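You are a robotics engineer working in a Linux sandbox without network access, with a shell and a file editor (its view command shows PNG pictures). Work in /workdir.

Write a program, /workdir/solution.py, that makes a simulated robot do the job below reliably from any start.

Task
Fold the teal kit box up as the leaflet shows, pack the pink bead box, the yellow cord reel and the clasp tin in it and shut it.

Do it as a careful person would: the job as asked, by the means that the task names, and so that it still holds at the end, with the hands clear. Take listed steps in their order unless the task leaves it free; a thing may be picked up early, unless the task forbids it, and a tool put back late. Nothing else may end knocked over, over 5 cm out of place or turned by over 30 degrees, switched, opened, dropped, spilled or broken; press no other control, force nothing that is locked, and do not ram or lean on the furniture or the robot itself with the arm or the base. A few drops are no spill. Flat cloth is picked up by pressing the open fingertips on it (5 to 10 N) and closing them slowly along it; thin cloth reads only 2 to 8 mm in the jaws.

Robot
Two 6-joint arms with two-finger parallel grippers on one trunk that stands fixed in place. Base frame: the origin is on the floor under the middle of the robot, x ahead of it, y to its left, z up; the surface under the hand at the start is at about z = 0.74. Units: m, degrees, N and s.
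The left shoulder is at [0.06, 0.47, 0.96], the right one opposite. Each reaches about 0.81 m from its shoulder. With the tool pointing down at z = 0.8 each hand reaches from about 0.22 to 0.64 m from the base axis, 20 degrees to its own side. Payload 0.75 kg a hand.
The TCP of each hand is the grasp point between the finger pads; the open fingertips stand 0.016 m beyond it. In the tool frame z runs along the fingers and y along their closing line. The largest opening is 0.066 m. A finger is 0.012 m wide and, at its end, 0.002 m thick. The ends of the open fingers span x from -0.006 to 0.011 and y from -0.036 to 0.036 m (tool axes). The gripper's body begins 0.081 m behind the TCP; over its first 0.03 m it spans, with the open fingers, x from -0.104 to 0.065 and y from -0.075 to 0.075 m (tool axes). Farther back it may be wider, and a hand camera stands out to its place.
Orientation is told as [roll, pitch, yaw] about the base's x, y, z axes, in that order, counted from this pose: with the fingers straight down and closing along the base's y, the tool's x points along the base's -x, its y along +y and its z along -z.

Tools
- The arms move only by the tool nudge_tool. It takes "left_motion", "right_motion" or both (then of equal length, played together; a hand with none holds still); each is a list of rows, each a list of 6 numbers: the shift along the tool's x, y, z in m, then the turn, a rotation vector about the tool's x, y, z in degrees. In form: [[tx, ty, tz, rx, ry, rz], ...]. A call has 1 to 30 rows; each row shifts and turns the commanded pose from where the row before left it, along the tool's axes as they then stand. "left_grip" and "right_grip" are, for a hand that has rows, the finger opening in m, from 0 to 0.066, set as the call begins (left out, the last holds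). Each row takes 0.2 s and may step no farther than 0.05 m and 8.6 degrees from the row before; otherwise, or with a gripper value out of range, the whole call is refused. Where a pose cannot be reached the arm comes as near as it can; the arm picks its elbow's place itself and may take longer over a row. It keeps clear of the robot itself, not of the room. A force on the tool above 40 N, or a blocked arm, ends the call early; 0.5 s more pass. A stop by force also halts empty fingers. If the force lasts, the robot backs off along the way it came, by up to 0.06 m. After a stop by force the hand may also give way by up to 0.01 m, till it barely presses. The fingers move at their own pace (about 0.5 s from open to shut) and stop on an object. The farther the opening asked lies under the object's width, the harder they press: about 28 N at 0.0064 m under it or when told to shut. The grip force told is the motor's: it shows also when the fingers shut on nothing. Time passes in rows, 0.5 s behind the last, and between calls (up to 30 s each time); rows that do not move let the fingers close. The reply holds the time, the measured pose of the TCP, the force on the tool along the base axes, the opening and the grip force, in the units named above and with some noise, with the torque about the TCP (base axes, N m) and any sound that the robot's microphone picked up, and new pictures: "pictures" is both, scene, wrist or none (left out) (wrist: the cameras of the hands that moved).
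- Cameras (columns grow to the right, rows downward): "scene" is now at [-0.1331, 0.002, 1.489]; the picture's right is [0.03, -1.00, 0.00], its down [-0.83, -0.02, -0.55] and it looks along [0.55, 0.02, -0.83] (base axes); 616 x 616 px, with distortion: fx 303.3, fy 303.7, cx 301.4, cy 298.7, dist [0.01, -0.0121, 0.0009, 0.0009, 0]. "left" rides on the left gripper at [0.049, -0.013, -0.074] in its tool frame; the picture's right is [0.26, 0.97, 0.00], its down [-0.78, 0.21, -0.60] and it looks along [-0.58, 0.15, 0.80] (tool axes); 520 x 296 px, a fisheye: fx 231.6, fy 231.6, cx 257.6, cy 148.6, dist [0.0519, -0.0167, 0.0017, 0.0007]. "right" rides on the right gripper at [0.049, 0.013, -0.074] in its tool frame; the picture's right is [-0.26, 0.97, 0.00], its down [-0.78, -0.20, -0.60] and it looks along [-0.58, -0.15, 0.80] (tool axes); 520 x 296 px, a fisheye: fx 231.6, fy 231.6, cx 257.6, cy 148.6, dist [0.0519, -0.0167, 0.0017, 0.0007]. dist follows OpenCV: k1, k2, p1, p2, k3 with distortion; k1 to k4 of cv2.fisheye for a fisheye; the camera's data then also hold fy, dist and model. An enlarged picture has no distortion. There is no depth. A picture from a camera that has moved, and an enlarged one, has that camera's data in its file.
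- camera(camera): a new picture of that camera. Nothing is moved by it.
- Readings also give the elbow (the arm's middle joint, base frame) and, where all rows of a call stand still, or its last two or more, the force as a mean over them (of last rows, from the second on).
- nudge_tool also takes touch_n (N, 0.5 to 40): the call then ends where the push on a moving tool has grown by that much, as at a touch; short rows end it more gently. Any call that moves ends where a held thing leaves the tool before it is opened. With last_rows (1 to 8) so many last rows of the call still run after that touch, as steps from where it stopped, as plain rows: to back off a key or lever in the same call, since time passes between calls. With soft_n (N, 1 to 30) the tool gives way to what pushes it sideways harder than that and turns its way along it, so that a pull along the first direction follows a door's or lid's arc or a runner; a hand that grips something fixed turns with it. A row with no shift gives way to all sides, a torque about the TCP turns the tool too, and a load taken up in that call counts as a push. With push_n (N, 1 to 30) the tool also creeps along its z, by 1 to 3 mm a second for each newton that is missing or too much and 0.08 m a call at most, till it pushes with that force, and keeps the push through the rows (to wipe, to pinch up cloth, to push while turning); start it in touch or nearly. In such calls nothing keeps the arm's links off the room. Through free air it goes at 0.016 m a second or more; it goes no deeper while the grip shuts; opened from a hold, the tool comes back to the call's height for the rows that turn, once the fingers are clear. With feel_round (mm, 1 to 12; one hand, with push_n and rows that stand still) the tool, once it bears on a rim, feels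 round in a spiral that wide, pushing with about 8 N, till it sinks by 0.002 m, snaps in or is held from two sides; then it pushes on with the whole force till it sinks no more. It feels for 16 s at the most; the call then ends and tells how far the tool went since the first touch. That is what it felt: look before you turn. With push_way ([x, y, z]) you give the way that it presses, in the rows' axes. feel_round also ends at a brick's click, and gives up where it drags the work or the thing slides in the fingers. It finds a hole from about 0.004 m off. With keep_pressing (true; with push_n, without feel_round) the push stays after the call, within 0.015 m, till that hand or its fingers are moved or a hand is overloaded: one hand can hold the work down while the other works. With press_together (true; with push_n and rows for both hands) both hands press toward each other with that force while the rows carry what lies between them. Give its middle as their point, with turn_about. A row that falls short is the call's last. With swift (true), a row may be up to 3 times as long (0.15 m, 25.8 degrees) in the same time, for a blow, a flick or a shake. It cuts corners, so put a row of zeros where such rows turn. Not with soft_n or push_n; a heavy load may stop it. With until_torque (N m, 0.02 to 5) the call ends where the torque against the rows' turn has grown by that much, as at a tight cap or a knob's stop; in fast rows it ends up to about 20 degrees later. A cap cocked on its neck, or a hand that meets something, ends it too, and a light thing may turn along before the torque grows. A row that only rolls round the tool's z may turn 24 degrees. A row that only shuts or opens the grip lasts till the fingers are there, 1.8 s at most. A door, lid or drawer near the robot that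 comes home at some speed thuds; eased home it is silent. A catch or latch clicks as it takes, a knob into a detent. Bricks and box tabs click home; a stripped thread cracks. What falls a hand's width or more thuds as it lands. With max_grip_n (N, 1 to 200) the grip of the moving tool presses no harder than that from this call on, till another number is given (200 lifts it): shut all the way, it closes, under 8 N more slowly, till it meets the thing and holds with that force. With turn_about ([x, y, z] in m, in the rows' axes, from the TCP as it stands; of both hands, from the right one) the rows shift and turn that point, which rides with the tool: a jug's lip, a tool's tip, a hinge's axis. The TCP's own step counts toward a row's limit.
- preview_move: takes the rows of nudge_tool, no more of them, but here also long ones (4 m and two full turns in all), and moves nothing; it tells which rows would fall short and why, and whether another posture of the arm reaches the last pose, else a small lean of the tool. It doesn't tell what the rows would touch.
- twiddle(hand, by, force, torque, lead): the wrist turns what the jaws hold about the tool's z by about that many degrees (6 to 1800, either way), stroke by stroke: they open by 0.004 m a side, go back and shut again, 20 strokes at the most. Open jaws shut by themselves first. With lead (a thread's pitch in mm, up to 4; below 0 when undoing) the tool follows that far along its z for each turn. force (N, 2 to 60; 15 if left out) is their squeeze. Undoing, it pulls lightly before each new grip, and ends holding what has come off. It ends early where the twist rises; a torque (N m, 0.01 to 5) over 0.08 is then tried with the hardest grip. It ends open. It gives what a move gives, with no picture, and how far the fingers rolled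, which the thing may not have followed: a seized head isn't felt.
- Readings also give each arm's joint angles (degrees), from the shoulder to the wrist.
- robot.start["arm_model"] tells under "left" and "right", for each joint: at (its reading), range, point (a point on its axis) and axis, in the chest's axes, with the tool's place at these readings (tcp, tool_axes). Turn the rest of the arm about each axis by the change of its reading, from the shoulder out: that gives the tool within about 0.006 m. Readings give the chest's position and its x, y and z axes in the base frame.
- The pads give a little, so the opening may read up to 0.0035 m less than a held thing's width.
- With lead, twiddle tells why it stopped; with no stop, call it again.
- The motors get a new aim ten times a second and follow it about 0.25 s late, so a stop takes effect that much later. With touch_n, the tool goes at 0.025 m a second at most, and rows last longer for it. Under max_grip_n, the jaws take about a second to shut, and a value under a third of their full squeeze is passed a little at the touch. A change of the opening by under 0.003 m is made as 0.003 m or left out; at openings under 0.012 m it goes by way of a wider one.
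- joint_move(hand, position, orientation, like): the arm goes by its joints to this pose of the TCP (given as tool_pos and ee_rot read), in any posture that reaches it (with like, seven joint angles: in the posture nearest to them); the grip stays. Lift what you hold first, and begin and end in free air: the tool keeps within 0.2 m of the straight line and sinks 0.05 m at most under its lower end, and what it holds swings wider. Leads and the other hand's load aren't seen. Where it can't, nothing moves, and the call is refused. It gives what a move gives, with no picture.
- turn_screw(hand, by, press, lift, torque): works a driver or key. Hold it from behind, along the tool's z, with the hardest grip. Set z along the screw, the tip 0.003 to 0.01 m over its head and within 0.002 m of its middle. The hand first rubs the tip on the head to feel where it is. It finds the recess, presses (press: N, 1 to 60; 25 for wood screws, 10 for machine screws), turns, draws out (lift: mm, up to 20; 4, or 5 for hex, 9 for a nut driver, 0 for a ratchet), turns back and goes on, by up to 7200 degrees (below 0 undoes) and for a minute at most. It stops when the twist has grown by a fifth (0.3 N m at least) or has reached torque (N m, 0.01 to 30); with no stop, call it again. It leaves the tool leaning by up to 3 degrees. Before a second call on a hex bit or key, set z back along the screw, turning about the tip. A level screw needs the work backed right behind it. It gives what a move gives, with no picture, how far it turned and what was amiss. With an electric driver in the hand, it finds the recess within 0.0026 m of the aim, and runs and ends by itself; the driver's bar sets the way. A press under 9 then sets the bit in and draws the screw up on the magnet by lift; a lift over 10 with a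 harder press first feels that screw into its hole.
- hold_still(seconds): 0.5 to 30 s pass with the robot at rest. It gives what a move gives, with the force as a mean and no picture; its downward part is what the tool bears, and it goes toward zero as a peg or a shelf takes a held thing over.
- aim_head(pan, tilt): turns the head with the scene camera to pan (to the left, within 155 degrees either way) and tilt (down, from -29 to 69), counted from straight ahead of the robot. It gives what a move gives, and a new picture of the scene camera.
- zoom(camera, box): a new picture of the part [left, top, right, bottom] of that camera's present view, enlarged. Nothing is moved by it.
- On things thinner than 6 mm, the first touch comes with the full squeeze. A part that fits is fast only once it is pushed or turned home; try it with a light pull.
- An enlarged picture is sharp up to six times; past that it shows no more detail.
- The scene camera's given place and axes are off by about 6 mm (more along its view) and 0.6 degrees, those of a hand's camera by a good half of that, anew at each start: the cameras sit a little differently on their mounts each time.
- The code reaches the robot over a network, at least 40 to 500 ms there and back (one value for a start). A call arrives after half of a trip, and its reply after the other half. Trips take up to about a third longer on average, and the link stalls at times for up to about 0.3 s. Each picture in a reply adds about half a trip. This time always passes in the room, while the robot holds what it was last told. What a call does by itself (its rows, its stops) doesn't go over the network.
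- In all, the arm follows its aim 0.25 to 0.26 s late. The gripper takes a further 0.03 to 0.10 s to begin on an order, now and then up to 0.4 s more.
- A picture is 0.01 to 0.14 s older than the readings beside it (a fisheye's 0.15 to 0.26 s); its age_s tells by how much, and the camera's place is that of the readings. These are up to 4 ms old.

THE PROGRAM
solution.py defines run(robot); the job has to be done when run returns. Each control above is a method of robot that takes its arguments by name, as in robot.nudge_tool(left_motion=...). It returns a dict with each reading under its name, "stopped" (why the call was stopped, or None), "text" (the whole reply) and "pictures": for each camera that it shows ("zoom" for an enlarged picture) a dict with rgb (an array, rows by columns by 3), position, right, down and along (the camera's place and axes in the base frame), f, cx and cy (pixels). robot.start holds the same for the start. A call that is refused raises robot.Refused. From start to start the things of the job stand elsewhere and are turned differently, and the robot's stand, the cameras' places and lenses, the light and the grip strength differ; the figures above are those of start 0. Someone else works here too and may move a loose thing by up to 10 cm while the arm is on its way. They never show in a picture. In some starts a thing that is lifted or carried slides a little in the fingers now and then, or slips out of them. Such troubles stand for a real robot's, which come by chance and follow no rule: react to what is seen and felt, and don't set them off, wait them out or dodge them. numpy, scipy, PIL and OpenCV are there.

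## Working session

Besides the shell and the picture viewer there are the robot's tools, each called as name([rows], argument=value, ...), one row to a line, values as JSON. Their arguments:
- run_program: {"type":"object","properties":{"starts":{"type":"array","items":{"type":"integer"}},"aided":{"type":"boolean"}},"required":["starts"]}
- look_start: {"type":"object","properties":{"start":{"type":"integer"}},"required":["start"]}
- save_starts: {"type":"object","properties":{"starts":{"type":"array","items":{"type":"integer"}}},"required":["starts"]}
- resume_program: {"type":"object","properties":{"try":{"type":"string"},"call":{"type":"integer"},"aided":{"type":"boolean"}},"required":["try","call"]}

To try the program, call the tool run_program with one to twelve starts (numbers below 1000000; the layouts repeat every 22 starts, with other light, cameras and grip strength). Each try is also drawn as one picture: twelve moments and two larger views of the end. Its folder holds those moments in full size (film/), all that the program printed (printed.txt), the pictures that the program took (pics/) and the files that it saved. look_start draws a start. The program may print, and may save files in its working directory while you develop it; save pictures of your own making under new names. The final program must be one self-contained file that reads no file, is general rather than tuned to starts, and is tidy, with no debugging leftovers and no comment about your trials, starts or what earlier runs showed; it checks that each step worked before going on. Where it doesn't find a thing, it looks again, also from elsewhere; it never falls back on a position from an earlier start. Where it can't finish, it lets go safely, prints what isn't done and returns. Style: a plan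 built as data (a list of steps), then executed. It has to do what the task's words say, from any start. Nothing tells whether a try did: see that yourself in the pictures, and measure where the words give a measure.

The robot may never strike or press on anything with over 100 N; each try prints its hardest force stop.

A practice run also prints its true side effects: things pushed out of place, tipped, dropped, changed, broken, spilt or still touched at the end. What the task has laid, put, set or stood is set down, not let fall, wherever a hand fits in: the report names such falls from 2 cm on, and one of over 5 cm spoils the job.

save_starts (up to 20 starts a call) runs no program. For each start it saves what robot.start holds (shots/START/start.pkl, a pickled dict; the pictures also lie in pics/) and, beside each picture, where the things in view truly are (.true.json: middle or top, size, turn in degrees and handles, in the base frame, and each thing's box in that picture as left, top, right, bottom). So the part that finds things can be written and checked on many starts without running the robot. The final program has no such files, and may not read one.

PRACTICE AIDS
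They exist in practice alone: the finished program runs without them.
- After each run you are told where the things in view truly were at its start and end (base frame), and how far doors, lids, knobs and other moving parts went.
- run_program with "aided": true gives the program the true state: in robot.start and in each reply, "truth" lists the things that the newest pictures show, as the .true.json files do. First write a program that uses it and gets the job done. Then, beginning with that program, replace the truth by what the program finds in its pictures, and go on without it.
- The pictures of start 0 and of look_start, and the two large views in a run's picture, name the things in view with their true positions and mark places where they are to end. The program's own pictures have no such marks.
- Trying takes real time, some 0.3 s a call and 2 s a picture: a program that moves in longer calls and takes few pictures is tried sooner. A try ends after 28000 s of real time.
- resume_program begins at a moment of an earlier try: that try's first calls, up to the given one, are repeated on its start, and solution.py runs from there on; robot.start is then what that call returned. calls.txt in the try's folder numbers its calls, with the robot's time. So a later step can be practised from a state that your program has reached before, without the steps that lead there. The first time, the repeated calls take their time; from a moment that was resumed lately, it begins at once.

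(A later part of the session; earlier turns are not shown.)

```bash
cd /workdir && ls && wc -l dev3/*.py && cat solution.py
```

```text
dev
dev2
dev3
pics
runs
shots
solution.py
start0
tmp
     3 dev3/build.py
   111 dev3/dbg.py
    94 dev3/mock.py
   264 dev3/p1_core.py
   149 dev3/p2_card.py
   171 dev3/p3_sight.py
    87 dev3/p4_eyes.py
   209 dev3/p5_job.py
   384 dev3/p6_fold.py
   151 dev3/p7_pack.py
    43 dev3/p8_plan.py
  1472 dev3/whole.py
  3138 total
import sys; sys.path.insert(0,'/workdir/dev3')
import dbg
def run(robot):
    dbg.W.ATTEMPTS=1; dbg.trace(['left side','right side','left front ear','right front ear'],'press_side'); dbg.verbose(['front wall','wall top','inner wall','left front ear','right front ear','left side']); dbg.main(robot,10)
```

```bash
cd /workdir && cat dev3/p1_core.py dev3/p2_card.py
```

```text
import contextlib
import functools
import itertools

import cv2
import numpy as np
from scipy import ndimage
from scipy.signal import fftconvolve
from scipy.spatial.transform import Rotation

TABLE = 740.0
UP = np.array([0.0, 0.0, 1.0])
DOWN_POSE = np.diag([-1.0, 1.0, -1.0])
FLANGE = np.array([[0.0, 0.0, 1.0], [0.0, 1.0, 0.0], [-1.0, 0.0, 0.0]])
UPPER_ARM, FOREARM, HAND = np.array([60.0, 0.0, 300.0]), 300.0, 200.0
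JOINT_LOW = np.array([-170.0, -100.0, 6.0, -170.0, 8.0, -170.0])
JOINT_HIGH = np.array([170.0, 68.0, 175.0, 170.0, 123.0, 170.0])
STIFFNESS = np.array([2.6, 4.3, 4.2, 0.57, 1.4, 0.3])
SAG = np.array([0.0, 3.3, 1.5, 4.0, 2.7, 0.0])
SLACK = np.array([0.0, 0.2, 0.05, 0.0, 0.0, 0.0])
FRICTION = np.array([0.17, 0.22, 0.2, 0.12, 0.2, 0.12])
FRICTION_GAIN = np.array([0.0, 0.53, 0.4, 0.0, 0.0, 0.0])
TIP_X, TIP_Z, OPEN = 4.0, 16.0, 66.0


class Trouble(Exception):
    """A step cannot go on as planned."""


def sin(deg):
    return np.sin(np.radians(deg))


def cos(deg):
    return np.cos(np.radians(deg))


def atan(y, x):
    return np.degrees(np.arctan2(y, x))


def unit(v):
    v = np.asarray(v, float)
    return v / np.linalg.norm(v)


def rx(deg):
    c, s = cos(deg), sin(deg)
    return np.array([[1, 0, 0], [0, c, -s], [0, s, c]])


def ry(deg):
    c, s = cos(deg), sin(deg)
    return np.array([[c, 0, s], [0, 1, 0], [-s, 0, c]])


def rz(deg):
    c, s = cos(deg), sin(deg)
    return np.array([[c, -s, 0], [s, c, 0], [0, 0, 1]])


def turn_of(vector):
    return Rotation.from_rotvec(vector, degrees=True).as_matrix()


def vector_of(matrix):
    return Rotation.from_matrix(matrix).as_rotvec(degrees=True)


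def tool_axes(along, closing):
    z = unit(along)
    y = unit(closing - z * (closing @ z))
    return np.column_stack([np.cross(y, z), y, z])


def tip_pose(point, axes, side=0.0):
    """The tool's pose that puts a fingertip, `side` mm along the closing line, at `point`."""
    return point - axes @ [TIP_X, side, TIP_Z], axes


def between(a, b, shift, turn):
    """Poses from a (left out) to b in steps of at most `shift` mm and `turn` degrees."""
    swing = vector_of(a[1].T @ b[1])
    n = int(max(np.linalg.norm(b[0] - a[0]) / shift, np.linalg.norm(swing) / turn)) + 1
    return [(a[0] + (b[0] - a[0]) * k / n, a[1] @ turn_of(swing * k / n)) for k in range(1, n + 1)]


class Arm:
    """Kinematics of one arm, its calibration, and how its soft joints trail their command."""

    def __init__(self, name):
        self.name = name
        self.sign = 1.0 if name == "right" else -1.0
        self.shoulder = np.array([60.0, -470.0 * self.sign, 960.0])
        self.cal = np.zeros(18)
        self.way = np.zeros(6)
        self.bias = np.zeros(6)

    def chain(self, q):
        upper = rz(self.sign * q[0]) @ ry(q[1])
        fore = upper @ ry(q[2] - 90)
        rolled = fore @ rx(self.sign * q[3])
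        hand = rolled @ ry(q[4]) @ rx(self.sign * q[5])
        elbow = self.shoulder + upper @ UPPER_ARM
        wrist = elbow + fore[:, 0] * FOREARM
        axes = [self.sign * UP, upper[:, 1], upper[:, 1], self.sign * fore[:, 0], rolled[:, 1], self.sign * hand[:, 0]]
        points = [self.shoulder, self.shoulder, elbow, wrist, wrist, wrist]
        return (wrist + hand[:, 0] * HAND, hand @ FLANGE), np.array(axes), np.array(points)

    def forward(self, q):
        return self.chain(q)[0]

    def inverse(self, pose):
        d = pose[0] - HAND * pose[1][:, 2] - self.shoulder
        span, upper = np.linalg.norm(d), np.linalg.norm(UPPER_ARM)
        if span >= upper + FOREARM:
            raise Trouble(f"a pose is out of the {self.name} arm's reach")
        heading, slope = atan(d[1], d[0]), atan(d[2], np.hypot(d[0], d[1]))
        rise = slope + np.degrees(np.arccos((upper**2 + span**2 - FOREARM**2) / (2 * upper * span)))
        fall = np.degrees(np.arccos((FOREARM**2 + span**2 - upper**2) / (2 * FOREARM * span))) - slope
        lean = atan(UPPER_ARM[2], UPPER_ARM[0]) - rise
        m = (rz(heading) @ ry(fall)).T @ pose[1] @ FLANGE.T
        bend = np.degrees(np.arccos(np.clip(m[0, 0], -1, 1)))
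        return np.array([self.sign * heading, lean, fall - lean + 90, self.sign * atan(m[1, 0], -m[2, 0]),
                         bend, self.sign * atan(m[0, 1], m[0, 2])])

    def read(self, reply):
        self.told = (1000 * np.array(reply[self.name + "_tool_pos"]),
                     Rotation.from_euler("xyz", reply[self.name + "_ee_rot"], degrees=True).as_matrix() @ DOWN_POSE)
        self.q = np.delete(reply[self.name + "_joint angles"], 2)
        self.force = np.array(reply[self.name + "_wrist_force"])
        self.opening = 1000 * reply[self.name + "_opening"]
        try:
            finer = self.inverse(self.told)
        except Trouble:
            return
        if abs(finer - self.q).max() < 2:
            self.q = finer

    def pose(self, q=None, cal=None):
        """Where the tool truly is at these joint readings."""
        cal = self.cal if cal is None else cal
        p, axes = self.forward((self.q if q is None else q) + cal[:6])
        tilt = turn_of(cal[15:18])
        return self.shoulder + cal[12:15] + tilt @ (p - self.shoulder), tilt @ axes

    def solve(self, pose):
        """The joint readings at which the tool truly has this pose."""
        tilt = turn_of(self.cal[15:18])
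        p = self.shoulder + (pose[0] - self.shoulder - self.cal[12:15]) @ tilt
        q = self.inverse((p, tilt.T @ pose[1])) - self.cal[:6]
        if (q < JOINT_LOW).any() or (q > JOINT_HIGH).any():
            raise Trouble(f"a pose lies beyond the {self.name} arm's joint limits {q.round()}")
        return q

    def tip(self, side=0.0):
        p, axes = self.pose()
        return p + axes @ [TIP_X, side, TIP_Z]

    def torques(self, q, force, offset=(0.0, 0.0, 0.0)):
        """Joint torques (N m) with which a point of the tool exerts a force."""
        (p, tool), axes, points = self.chain(q)
        return np.cross(axes, p + tool @ offset - points) @ force / 1000

    def aim(self, q, force=None):
        """The command that brings the joints to q, the fingertips pressing with `force`."""
        step = q - self.goal
        moved = abs(step) > 0.05
        self.way = np.where(moved, np.sign(step), self.way)
        self.goal = np.where(moved, q, self.goal)
        load = SAG * self.torques(q, UP, (0.0, 0.0, -0.7 * HAND))
        if force is not None:
            load += self.torques(q, force, (TIP_X, 0, TIP_Z)) / STIFFNESS
        return q + SLACK + load + self.way * (FRICTION + FRICTION_GAIN * abs(load)) + self.bias


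class Rig:
    """Both arms, moved through true poses (mm, base frame)."""

    def __init__(self, robot):
        self.robot = robot
        self.arms = {name: Arm(name) for name in ("left", "right")}
        self.clicks = 0
        self.take(robot.start)
        for arm in self.arms.values():
            self.forget(arm)

    def take(self, reply):
        self.reply = reply
        self.clicks += reply["text"].count("click")
        for arm in self.arms.values():
            arm.read(reply)
        return reply

    @staticmethod
    def forget(arm):
        arm.goal, arm.way, arm.bias = arm.q.copy(), np.zeros(6), np.zeros(6)
        arm.command = arm.forward(arm.aim(arm.q, -arm.force[2] * UP))

    def travel(self, arm, pose):
        """A free move by the joints, after which the commanded pose is known exactly."""
        arm.goal, arm.bias = arm.q.copy(), np.zeros(6)
        q = arm.aim(arm.solve(pose))
        p, axes = arm.forward(q)
        angles = Rotation.from_matrix(axes @ DOWN_POSE).as_euler("xyz", degrees=True)
        try:
            self.take(self.robot.joint_move(hand=arm.name, position=(p / 1000).tolist(), orientation=angles.tolist(),
                                            like=np.insert(q, 2, 0.0).tolist()))
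        except self.robot.Refused as refusal:
            self.forget(arm)
            raise Trouble(str(refusal)) from refusal
        arm.command = p, axes
        if self.reply["stopped"]:
            self.forget(arm)
            raise Trouble(self.reply["stopped"])

    def send(self, arm, commands, grip=None, **options):
        """Plays commanded joint angles as rows; returns why it was stopped, if it was."""
        poses = [arm.command]
        for q in commands:
            poses += between(poses[-1], arm.forward(q), 48, 8.4)
        rows = [np.r_[a[1].T @ (b[0] - a[0]) / 1000, vector_of(a[1].T @ b[1])].tolist() for a, b in zip(poses, poses[1:])]
        if grip is not None:
            options[arm.name + "_grip"] = float(np.clip(grip, 0, OPEN)) / 1000
        for first in range(0, len(rows), 30):
            self.take(self.robot.nudge_tool(**{arm.name + "_motion": rows[first:first + 30]}, **options))
            if self.reply["stopped"]:
                self.forget(arm)
                return self.reply["stopped"]
            if "out of reach" in self.reply["text"]:
                self.forget(arm)
                return "the arm fell short of a pose"
        arm.command = poses[-1]

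    def move(self, arm, poses, step=20.0, turn=7.0, force=None, rest=1, laden=False, **options):
        """Leads the tool through true poses, in rows of `step` mm and `turn` degrees."""
        path = [arm.pose(arm.goal)]
        for pose in poses:
            path += between(path[-1], pose, step, turn)
        joints = [arm.solve(pose) for pose in path[1:]]
        for _ in range(3):
            commands = [arm.aim(q, force) for q in joints]
            stop = self.send(arm, commands + commands[-1:] * rest, **options)
            if not stop:
                return
            if laden or "left the tool" not in stop:
                break
            joints = joints[int(np.argmin([np.linalg.norm(q - arm.q) for q in joints])):]
            if force is None and arm.opening > 50:
                self.travel(arm, arm.pose(joints[0]))
        raise Trouble(stop)

    def settle(self, arm, pose, **options):
        """Goes to a pose in free air and trims away what the joints' friction leaves."""
        self.move(arm, [pose], **options)
        target = arm.solve(pose)
        for _ in range(2):
            now = arm.pose()
            if np.linalg.norm((now[0] - pose[0]) * [1, 1, 0.6]) < 1.2 and np.linalg.norm(vector_of(now[1].T @ pose[1])) < 0.6:
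                break
            error = target - arm.q
            arm.bias += error * np.where(error * arm.way > 0, 0.9, 0.3)
            arm.goal = arm.q.copy()
            self.send(arm, [arm.aim(target)] * 2)
THICK = 3.0
HALF, SIDE, WALL, TOP, INNER, LID, WING, FLAP = 86.6, 53.2, 52.9, 6.8, 57.7, 163.2, 44.4, 45.0


def both_halves(half):
    return half + [(-x, y) for x, y in half[::-1]]


# name: parent, a point of its crease, the way from there to its free edge, its outline in the flat blank.
# The box's X runs across it, away from the robot, and its Y toward the front wall.
PANELS = {
    "floor": (None, (0, 0), (0, 1), both_halves([(86.6, -86.6), (86.6, 86.6)])),
    "front wall": ("floor", (0, 86.6), (0, 1), both_halves([(87.3, 86.6), (87.3, 139.5)])),
    "wall top": ("front wall", (0, 139.5), (0, 1), both_halves([(84, 139.5), (84, 146.3)])),
    "inner wall": ("wall top", (0, 146.3), (0, 1),
                   both_halves([(84, 146.3), (81, 197.2), (63, 197.2), (61.5, 200.4), (32.5, 200.4), (31, 197.2)])),
    "back wall": ("floor", (0, -86.6), (0, -1), both_halves([(87.3, -86.6), (87.3, -139.8)])),
    "lid": ("back wall", (0, -139.8), (0, -1), both_halves([(82, -139.8), (82, -303)])),
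    "flap": ("lid", (0, -303), (0, -1), both_halves([(77.5, -303), (65, -348)])),
}
ENDS = {1: "far", -1: "near"}
for way, end in ENDS.items():
    for part, (parent, crease, outward, outline) in {
        "side": ("floor", (86.6, 0), (1, 0), [(86.6, -83.2), (139.8, -83.2), (139.8, 83.2), (86.6, 83.2)]),
        "front ear": (end + " side", (113, 83.2), (0, 1),
                      [(89.5, 83.2), (89.5, 142.7), (126.5, 142.7), (137.6, 123.5), (137.6, 83.2)]),
        "back ear": (end + " side", (113, -83.2), (0, -1),
                     [(89.5, -83.2), (89.5, -142.7), (126.5, -142.7), (137.6, -123.5), (137.6, -83.2)]),
        "wing": ("lid", (82, -236), (1, 0), [(82, -145.6), (89.5, -147.2), (96.5, -151.3), (108, -163.5),
                                             (116.5, -176.5), (126.4, -194), (126.4, -278), (82, -296.4)]),
    }.items():
        PANELS[f"{end} {part}"] = (parent, (way * crease[0], crease[1]), (way * outward[0], outward[1]),
                                    [(way * x, y) for x, y in outline])
NAMES = list(PANELS)
SLOTS = [[(way * 29.5, 78), (way * 66, 78), (way * 66, 82.6), (way * 29.5, 82.6)] for way in ENDS]


def carried(panel):
    """The numbers of a panel and of all that turn with it."""
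    return [NAMES.index(panel)] + [index for name in NAMES if PANELS[name][0] == panel for index in carried(name)]


class Blank:
    """The die-cut shape: which panel lies at a point of the flat blank, and points along its cut edges."""
    CORNER, CELL = np.array([-150.0, -360.0]), 0.25

    def __init__(self):
        self.chart = np.full((2300, 1200), -1, np.int16)
        outlines = [(index, index, np.array(panel[3])) for index, panel in enumerate(PANELS.values())]
        outlines += [(0, -1, np.array(slot)) for slot in SLOTS]
        for _, label, outline in outlines:
            cv2.fillPoly(self.chart, [np.int32((outline - self.CORNER) / self.CELL)], label)
        rows = []
        for index, _, outline in outlines:
            for a, b in zip(outline, np.roll(outline, -1, 0)):
                along, count = unit(b - a), int(np.linalg.norm(b - a) / 3.5)
                across = 0.6 * np.array([along[1], -along[0]])
                for point in a + np.outer((np.arange(count) + 0.5) / max(count, 1), b - a):
                    if sorted(self.panel_at(np.array([point + across, point - across]))) == [-1, index]:
                        rows += [[index, *point, z, *along, 0] for z in (0, THICK)]
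        rows = np.array(rows)
        self.owner, self.points, self.along = rows[:, 0].astype(int), rows[:, 1:4], rows[:, 4:]

    def panel_at(self, points):
        cell = np.clip((points[:, :2] - self.CORNER) / self.CELL, 0, [1199, 2299]).astype(int)
        return self.chart[cell[:, 1], cell[:, 0]]


class Box:
    """The box as it stands: x, y and turn of its floor, then the angle of every crease."""
    blank = Blank()

    def __init__(self, state):
        self.state = np.array(state, float)
        self.middle, self.turn = np.r_[self.state[:2], TABLE], self.state[2]
        self.axes = rz(self.turn) * [np.copysign(1, cos(self.turn)), 1, 1]
        turns, shifts = [self.axes], [self.middle]
        for name in NAMES[1:]:
            parent, crease, outward, _ = PANELS[name]
            index, pivot = NAMES.index(parent), np.array([*crease, THICK / 2])
            fold = rx(outward[1] * self[name]) if outward[1] else ry(-outward[0] * self[name])
            shifts.append(shifts[index] + turns[index] @ (pivot - fold @ pivot))
            turns.append(turns[index] @ fold)
        self.turns, self.shifts = np.array(turns), np.array(shifts)

    def __getitem__(self, name):
        return self.state[2 + NAMES.index(name)]

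    def folded(self, angles):
        state = self.state.copy()
        for name, angle in angles.items():
            state[2 + NAMES.index(name)] = angle
        return Box(state)

    def placed(self, x, y, turn):
        return Box(np.r_[x, y, turn, self.state[3:]])

    def at(self, x, y, z):
        return self.middle + self.axes @ [x, y, z]

    def way(self, x, y, z=0.0):
        return self.axes @ unit([x, y, z])

    def local(self, points):
        return (points - self.middle) @ self.axes

    def carry(self, owner, points):
        """Where points of the flat blank now are."""
        return np.einsum("nij,nj->ni", self.turns[owner], points) + self.shifts[owner]

    def outlines(self):
        return [np.insert(np.array(panel[3]), 2, THICK / 2, 1) @ turn.T + shift
                for panel, turn, shift in zip(PANELS.values(), self.turns, self.shifts)]

    def cast(self, eye, rays):
        """For each ray: how far it goes to the card, and whether it meets a teal face there."""
        reach, teal = np.full(len(rays), np.inf), np.zeros(len(rays), bool)
        for index, (turn, shift) in enumerate(zip(self.turns, self.shifts)):
            origin, way = (eye - shift) @ turn, rays @ turn
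            rate = np.where(abs(way[:, 2]) < 1e-3, 1e-3, way[:, 2])
            depths = np.sort([-origin[2] / rate, (THICK - origin[2]) / rate], 0)
            entry, leave = (self.blank.panel_at(origin + way * depth[:, None]) for depth in depths)
            depth = np.where(entry == index, depths[0], depths.mean(0))
            hit = ((entry == index) | (leave == index)) & (depth > 0) & (depth < reach)
            reach[hit], teal[hit] = depth[hit], entry[hit] >= 0
        return reach, teal

    def borders(self, view, pose, panels=None):
        """The points of cut edges where a view should show teal end, and the way out of the teal in its pixels."""
        blank = self.blank
        chosen = np.arange(len(blank.owner)) if panels is None else np.flatnonzero(np.isin(blank.owner, panels))
        points = self.carry(blank.owner[chosen], blank.points[chosen])
        shown = view.holds(view.pixels(points, pose))
        chosen, points = chosen[shown], points[shown]
        rays = points - pose[0]
        depth = np.linalg.norm(rays, axis=1)
        across = np.cross(rays, self.carry(blank.owner[chosen], blank.points[chosen] + blank.along[chosen]) - points)
        steep = np.linalg.norm(across, axis=1) / depth
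        across *= (1.1 / view.focal[0] / np.maximum(steep, 1e-3))[:, None]
        reach, teal = (a.reshape(2, -1) for a in self.cast(pose[0], np.r_[rays + across, rays - across] / np.r_[depth, depth][:, None]))
        good = (teal[0] != teal[1]) & (reach.min(0) > depth - 8) & (steep > 0.3)
        out = view.pixels(points + across * np.where(teal[0], -1, 1)[:, None], pose) - view.pixels(points, pose)
        along = view.pixels(self.carry(blank.owner[chosen], blank.points[chosen] + blank.along[chosen]), pose)
        normal = (along - view.pixels(points, pose)) @ [[0, 1], [-1, 0]]
        normal *= (np.sign((normal * out).sum(1)) / np.maximum(np.linalg.norm(normal, axis=1), 1e-6))[:, None]
        return chosen[good], normal[good]

    def pixels(self, view, pose, chosen):
        return view.pixels(self.carry(self.blank.owner[chosen], self.blank.points[chosen]), pose)
```

```bash
cd /workdir && cat dev3/p3_sight.py dev3/p4_eyes.py
```

```text
CELL = 2.0
GROUND = np.stack(np.meshgrid(np.arange(100, 900, CELL), np.arange(-760, 760, CELL), [0.0], indexing="ij"), -1)[:, :, 0]
ITEMS = {"pink bead box": (70.0, 48.0, 20.0), "yellow cord reel": (50.0, 50.0, 19.0), "clasp tin": (46.0, 46.0, 18.0)}


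class View:
    """A picture and the pose of its camera."""

    def __init__(self, picture):
        self.rgb = cv2.GaussianBlur(np.asarray(picture["rgb"], np.float32), (0, 0), 0.6)
        axes = np.column_stack([picture[key] for key in ("right", "down", "along")])
        self.pose = 1000 * np.array(picture["position"]), Rotation.from_matrix(axes).as_matrix()
        self.focal = np.array([picture["f"], picture.get("fy", picture["f"])])
        self.centre = np.array([picture["cx"], picture["cy"]])
        self.fisheye = picture["dist"] if picture.get("model") == "fisheye" else None
        self.teal = np.maximum(self.rgb[..., 1] - 1.15 * self.rgb[..., 0], -5)

    def pixels(self, points, pose=None):
        eye, axes = pose or self.pose
        seen = (points - eye) @ axes
        if self.fisheye is None:
            return self.centre + self.focal * seen[..., :2] / np.maximum(seen[..., 2:], 1)
        off = np.maximum(np.hypot(seen[..., 0], seen[..., 1]), 1e-6)
        angle = np.minimum(np.arctan2(off, seen[..., 2]), 1.5)
        angle = angle * np.polyval(np.r_[self.fisheye[::-1], 1], angle**2)
        return self.centre + self.focal * seen[..., :2] * (angle / off)[..., None]

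    def holds(self, pixels):
        return ((pixels > 3) & (pixels < np.array(self.teal.shape[::-1]) - 4)).all(-1)

    @staticmethod
    def sample(image, pixels):
        return cv2.remap(image, np.float32(pixels), None, cv2.INTER_LINEAR, borderMode=cv2.BORDER_REPLICATE)

    def drops(self, pixels, normals, reach):
        """How steeply the teal fades at steps of half a pixel along each normal."""
        steps = np.arange(-reach - 1, reach + 1.1, 0.5)
        profile = self.sample(self.teal, pixels[:, None] + steps[:, None] * normals[:, None])
        return steps[2:-2], (profile[:, :-4] - profile[:, 4:]) / (np.maximum(profile[:, :-4], 0) + 12)

    def edges(self, pixels, normals, reach):
        """The nearest place along each normal where teal ends, and whether there is one."""
        steps, drop = self.drops(pixels, normals, reach)
        rows = np.arange(len(pixels))
        best = np.argmax(np.minimum(drop, 0.45) * (1 - 0.4 * abs(steps) / reach), 1)
        near = np.clip(best[:, None] + np.arange(-5, 6), 0, len(steps) - 1)
        profile = self.sample(self.teal, pixels[:, None] + steps[near][..., None] * normals[:, None])
        fall = np.maximum(-np.diff(profile), 0) ** 3 + 1e-9
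        offset = (fall * (steps[near][:, 1:] - 0.25)).sum(1) / fall.sum(1)
        return pixels + offset[:, None] * normals, (drop[rows, best] > 0.28) & (profile.max(1) > 14)

    def from_above(self, height):
        """The picture laid on the ground grid, as masks of what it shows there."""
        pixels = self.pixels(GROUND + (TABLE + height) * UP)
        red, green, blue = np.moveaxis(self.sample(self.rgb, pixels) * self.holds(pixels)[..., None], -1, 0) + 1
        tint, warmth, teal = np.sqrt(red * blue) / green, red / blue, (red < 0.64 * np.minimum(green, blue * 1.1)) & (green > 20)
        greenish = (abs(tint - 0.86) < 0.07) & (abs(warmth - 1.03) < 0.2) & (green > 70)
        if greenish.sum() < 200:
            return dict.fromkeys(("teal", "table", "yellow", "other", "pink"), np.zeros_like(teal))
        tint, warmth = tint / np.median(tint[greenish]), warmth / np.median(warmth[greenish])
        lit = green > 0.42 * np.median(green[greenish])
        yellow = lit & (warmth > 1.5) & (tint < 1)
        return {"teal": teal, "table": lit & (abs(tint - 1) < 0.06) & (abs(warmth - 1) < 0.3), "yellow": yellow,
                "other": lit & (tint > 1.075) | yellow, "pink": lit & (tint > 1.25)}


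def align(views, setting, start, spread, reaches, panels=None):
    """Tunes the numbers from which `setting` makes a box and the views' poses, till its cut edges lie on theirs.

    Returns the numbers, their uncertainty, and the share of each view's expected edges that fit."""
    numbers, blank = np.array(start, float), Box.blank
    for reach in reaches:
        box, poses = setting(numbers)
        matches, expected = [], []
        for view, pose in zip(views, poses):
            chosen, normals = box.borders(view, pose, panels)
            expected.append(max(len(chosen), 1))
            found, good = view.edges(box.pixels(view, pose, chosen), normals, reach) if len(chosen) else (normals, [])
            matches.append((chosen[good], normals[good], found[good]))

        def misses(values):
            moved, places = setting(values)
            points = moved.carry(blank.owner, blank.points)
            return np.concatenate([((view.pixels(points[chosen], place) - found) * normals).sum(1)
                                   for view, place, (chosen, normals, found) in zip(views, places, matches)])

        miss = misses(numbers)
        slopes = np.column_stack([(misses(numbers + step) - miss) / 0.02 for step in 0.02 * np.eye(len(numbers))])
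        change = np.zeros(len(numbers))
        for scale in np.geomspace(reach, max(0.2 * reach, 0.7), 5):
            weights = 0.2 / (1 + ((miss + slopes @ change) / scale) ** 2) ** 2
            firmness = slopes.T @ (slopes * weights[:, None]) + np.diag(1 / spread**2)
            change = -np.linalg.solve(firmness, slopes.T @ (weights * miss) + (numbers - start) / spread**2)
        numbers += change
    fits = np.split(abs(miss + slopes @ change) < 1.3, np.cumsum([len(match[0]) for match in matches])[:-1])
    return numbers, np.sqrt(np.diag(np.linalg.inv(firmness))), np.array([fit.sum() for fit in fits]) / expected


def agreement(box, views, panels):
    """How well these panels' edges lie on edges in the views."""
    total = 0.0
    for view in views:
        chosen, normals = box.borders(view, view.pose, panels)
        if len(chosen):
            total += (np.clip(view.drops(box.pixels(view, view.pose, chosen), normals, 2)[1].max(1), 0, 0.5) - 0.12).sum()
    return total


def shadow(box, eye):
    """The cells of the ground grid that the box covers, seen from `eye`."""
    mask = np.zeros(GROUND.shape[:2], np.uint8)
    for outline in box.outlines():
        spots = eye + (outline - eye) * (TABLE - eye[2]) / (outline[:, 2:] - eye[2])
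        cv2.fillPoly(mask, [np.int32(np.round((spots - GROUND[0, 0])[:, 1::-1] / CELL))], 1)
    return mask


def largest(mask):
    _, labels, stats, _ = cv2.connectedComponentsWithStats(np.uint8(mask))
    return labels == 1 + np.argmax(np.r_[stats[1:, cv2.CC_STAT_AREA], 0])


def locate(box, view, turns):
    """The box, folded as it is, where its outline best covers the teal in the view."""
    ground = view.from_above(0)
    votes = np.float32(ground["teal"]) - ground["table"] - ground["other"]
    best = 0.0, None
    for turn in turns:
        mask = shadow(box.placed(500, 0, turn), view.pose[0])
        score = fftconvolve(votes, mask[::-1, ::-1], "same")
        peak = np.unravel_index(np.argmax(score), score.shape)
        if score[peak] / mask.sum() > best[0]:
            best = score[peak] / mask.sum(), box.placed(*(GROUND[peak][:2] - CELL), turn)
    if best[0] < 0.35:
        raise Trouble("the box is not in view")
    return best[1]


def find_items(view):
    """The middle and the turn of each thing to pack that the view shows standing free on the table."""
    ground, found = view.from_above(9.5), {}
    blobs = cv2.morphologyEx(np.uint8(ground["other"]), cv2.MORPH_CLOSE, np.ones((3, 3)))
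    blobs = cv2.morphologyEx(ndimage.binary_fill_holes(blobs).astype(np.uint8), cv2.MORPH_OPEN, np.ones((4, 4)))
    for contour in cv2.findContours(blobs, cv2.RETR_EXTERNAL, cv2.CHAIN_APPROX_SIMPLE)[0]:
        hull = cv2.convexHull(contour)
        if not 1100 < cv2.contourArea(hull) * CELL**2 < 6000:
            continue
        inside = cv2.fillPoly(np.zeros_like(blobs), [hull], 1)
        ring = cv2.dilate(inside, np.ones((11, 11))) > cv2.dilate(inside, np.ones((5, 5)))
        free, inside = (ground["table"] | ground["teal"])[ring].mean(), inside > 0
        name = ("yellow cord reel" if ground["yellow"][inside].mean() > 0.2 else
                "pink bead box" if ground["pink"][inside].mean() > 0.08 else "clasp tin")
        length, width, _ = ITEMS[name]
        _, sizes, turn = cv2.minAreaRect(np.float32(GROUND[inside][:, :2]))
        score = free - max(abs(max(sizes) - length - 8), abs(min(sizes) - width - 4)) / 100
        if free > 0.6 and score > max(0.5, found.get(name, (0,))[0]):
            found[name] = score, GROUND[inside].mean(0) + TABLE * UP, turn + 90 * (sizes[0] < sizes[1])
    return {name: entry[1:] for name, entry in found.items()}


def table_bounds(view):
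    """The table's near edge straight ahead, the leaflet's foot beyond it, and the foot's two ends."""
    ground = view.from_above(0)
    free = largest(cv2.morphologyEx(np.uint8(ground["table"] | ground["teal"]), cv2.MORPH_CLOSE, np.ones((3, 3))))
    x, y = GROUND[:, 0, 0], GROUND[0, :, 1]
    near = np.percentile(x[free[:, abs(y) < 220].argmax(0)], 75)
    leaflet = largest(ground["other"] & ((x > near + 200) & (x < near + 440))[:, None] & (abs(y) < 420))
    if not leaflet.any():
        return near, x[-1], (0, 0)
    foot = np.percentile(x[leaflet.argmax(0)][leaflet.any(0)], 20)
    return near, foot, y[leaflet[x < foot + 30].any(0)][[0, -1]]
def corrected(pose, change):
    return pose[0] + pose[1] @ change[:3], pose[1] @ turn_of(change[3:])


class Eyes:
    """The cameras and their calibration."""

    def __init__(self, rig):
        self.rig, self.robot = rig, rig.robot
        self.wide = View(self.robot.aim_head(pan=0, tilt=54)["pictures"]["scene"])
        self.head = np.zeros(6)
        self.lenses = {arm: View(self.robot.start["pictures"][arm.name]) for arm in rig.arms.values()}
        self.mounts = {arm: ((lens.pose[0] - arm.told[0]) @ arm.told[1], arm.told[1].T @ lens.pose[1])
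                       for arm, lens in self.lenses.items()}

    def hand_camera(self, arm, q=None, cal=None):
        cal = arm.cal if cal is None else cal
        place, axes = arm.pose(q, cal)
        return corrected((place + axes @ self.mounts[arm][0], axes @ self.mounts[arm][1]), cal[6:12])

    def scene(self, points, margin=8):
        """An enlarged picture from the head that takes in these points."""
        pixels, size = self.wide.pixels(np.array(points)), len(self.wide.teal)
        half = min(np.ptp(pixels, axis=0).max() / 2 + margin, size / 2)
        middle = np.clip((pixels.min(0) + pixels.max(0)) / 2, half, size - half)
        frame = [int(v) for v in np.r_[middle - half, middle + half]]
        view = View(self.robot.zoom(camera="scene", box=frame)["pictures"]["zoom"])
        view.pose = corrected(view.pose, self.head)
        return view

    def table(self):
        return self.scene([[x, y, TABLE] for x in (260, 760) for y in (-600, 600)], 0)

    def wrist(self, arm):
        view = View(self.robot.camera(camera=arm.name)["pictures"][arm.name])
        view.pose = self.hand_camera(arm)
        return view

    def calibrate(self, box, scene, shots):
        """Finds the errors of the arms and cameras from pictures (arm, joints, view) of the flat blank."""
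        arms = list(self.rig.arms.values())

        def setting(numbers):
            cals = dict(zip(arms, numbers[9:].reshape(2, -1)))
            poses = [self.hand_camera(arm, q, cals[arm]) for arm, q, _ in shots]
            return box.placed(*numbers[:3]), [corrected(scene.pose, numbers[3:9])] + poses

        per_arm = np.repeat([1.0, 2.5, 2.5, 0.3, 4.0, 0.4], 3)
        spread = np.r_[20, 20, 2, 6, 6, 10, 0.6, 0.6, 0.6, per_arm, per_arm]
        start = np.r_[box.state[:3], np.zeros(42)]
        numbers, _, fits = align([scene] + [shot[2] for shot in shots], setting, start, spread, (40, 25, 14, 7, 4, 2.5))
        self.head = numbers[3:9]
        for arm, cal in zip(arms, numbers[9:].reshape(2, -1)):
            arm.cal = cal
        return box.placed(*numbers[:3]), fits

    def find_box(self, box, view, turns):
        """Searches a view of the whole table for the box, then measures its place in a closer one."""
        rough = locate(box, view, turns)
        view = self.scene(np.vstack(rough.outlines()))
        numbers = align([view], lambda place: (rough.placed(*place), [view.pose]), rough.state[:3],
                        np.array([20, 20, 5.0]), (20, 10, 5, 3))[0]
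        return rough.placed(*numbers), view

    def track(self, box, moved, arm=None):
        """Measures the box anew. `moved` gives, for the panels that were worked on, the range their angle may be in."""
        views = [self.scene(np.vstack(box.outlines()), 12)] + ([self.wrist(arm)] if arm else [])
        poses = [view.pose for view in views]
        worked = [index for panel in moved for index in carried(panel)]
        still = [index for index in range(len(NAMES)) if index not in worked]
        place = align(views, lambda place: (box.placed(*place), poses), box.state[:3], np.array([15, 15, 3.0]),
                      (24, 12, 5), still)[0]
        box = box.placed(*place)
        if moved:
            trials = itertools.product(*(np.arange(low, high + 1, 3.0) for low, high in moved.values()))
            box = max((box.folded(dict(zip(moved, angles))) for angles in trials),
                      key=lambda trial: agreement(trial, views, worked))
        count = len(box.state)

        def setting(numbers):
            return Box(numbers[:count]), poses[:1] + [corrected(pose, numbers[count:]) for pose in poses[1:]]

        spread = np.r_[5, 5, 2, [4.0 if name in moved else 1.0 for name in NAMES[1:]], 0.6, 0.6, 0.6, 0.15, 0.15, 0.15]
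        numbers, _, fits = align(views, setting, np.r_[box.state, np.zeros(6)], spread, (5, 3, 2))
        if fits.max() < 0.2:
            raise Trouble("the box is not where it was")
        return Box(numbers[:count])
```

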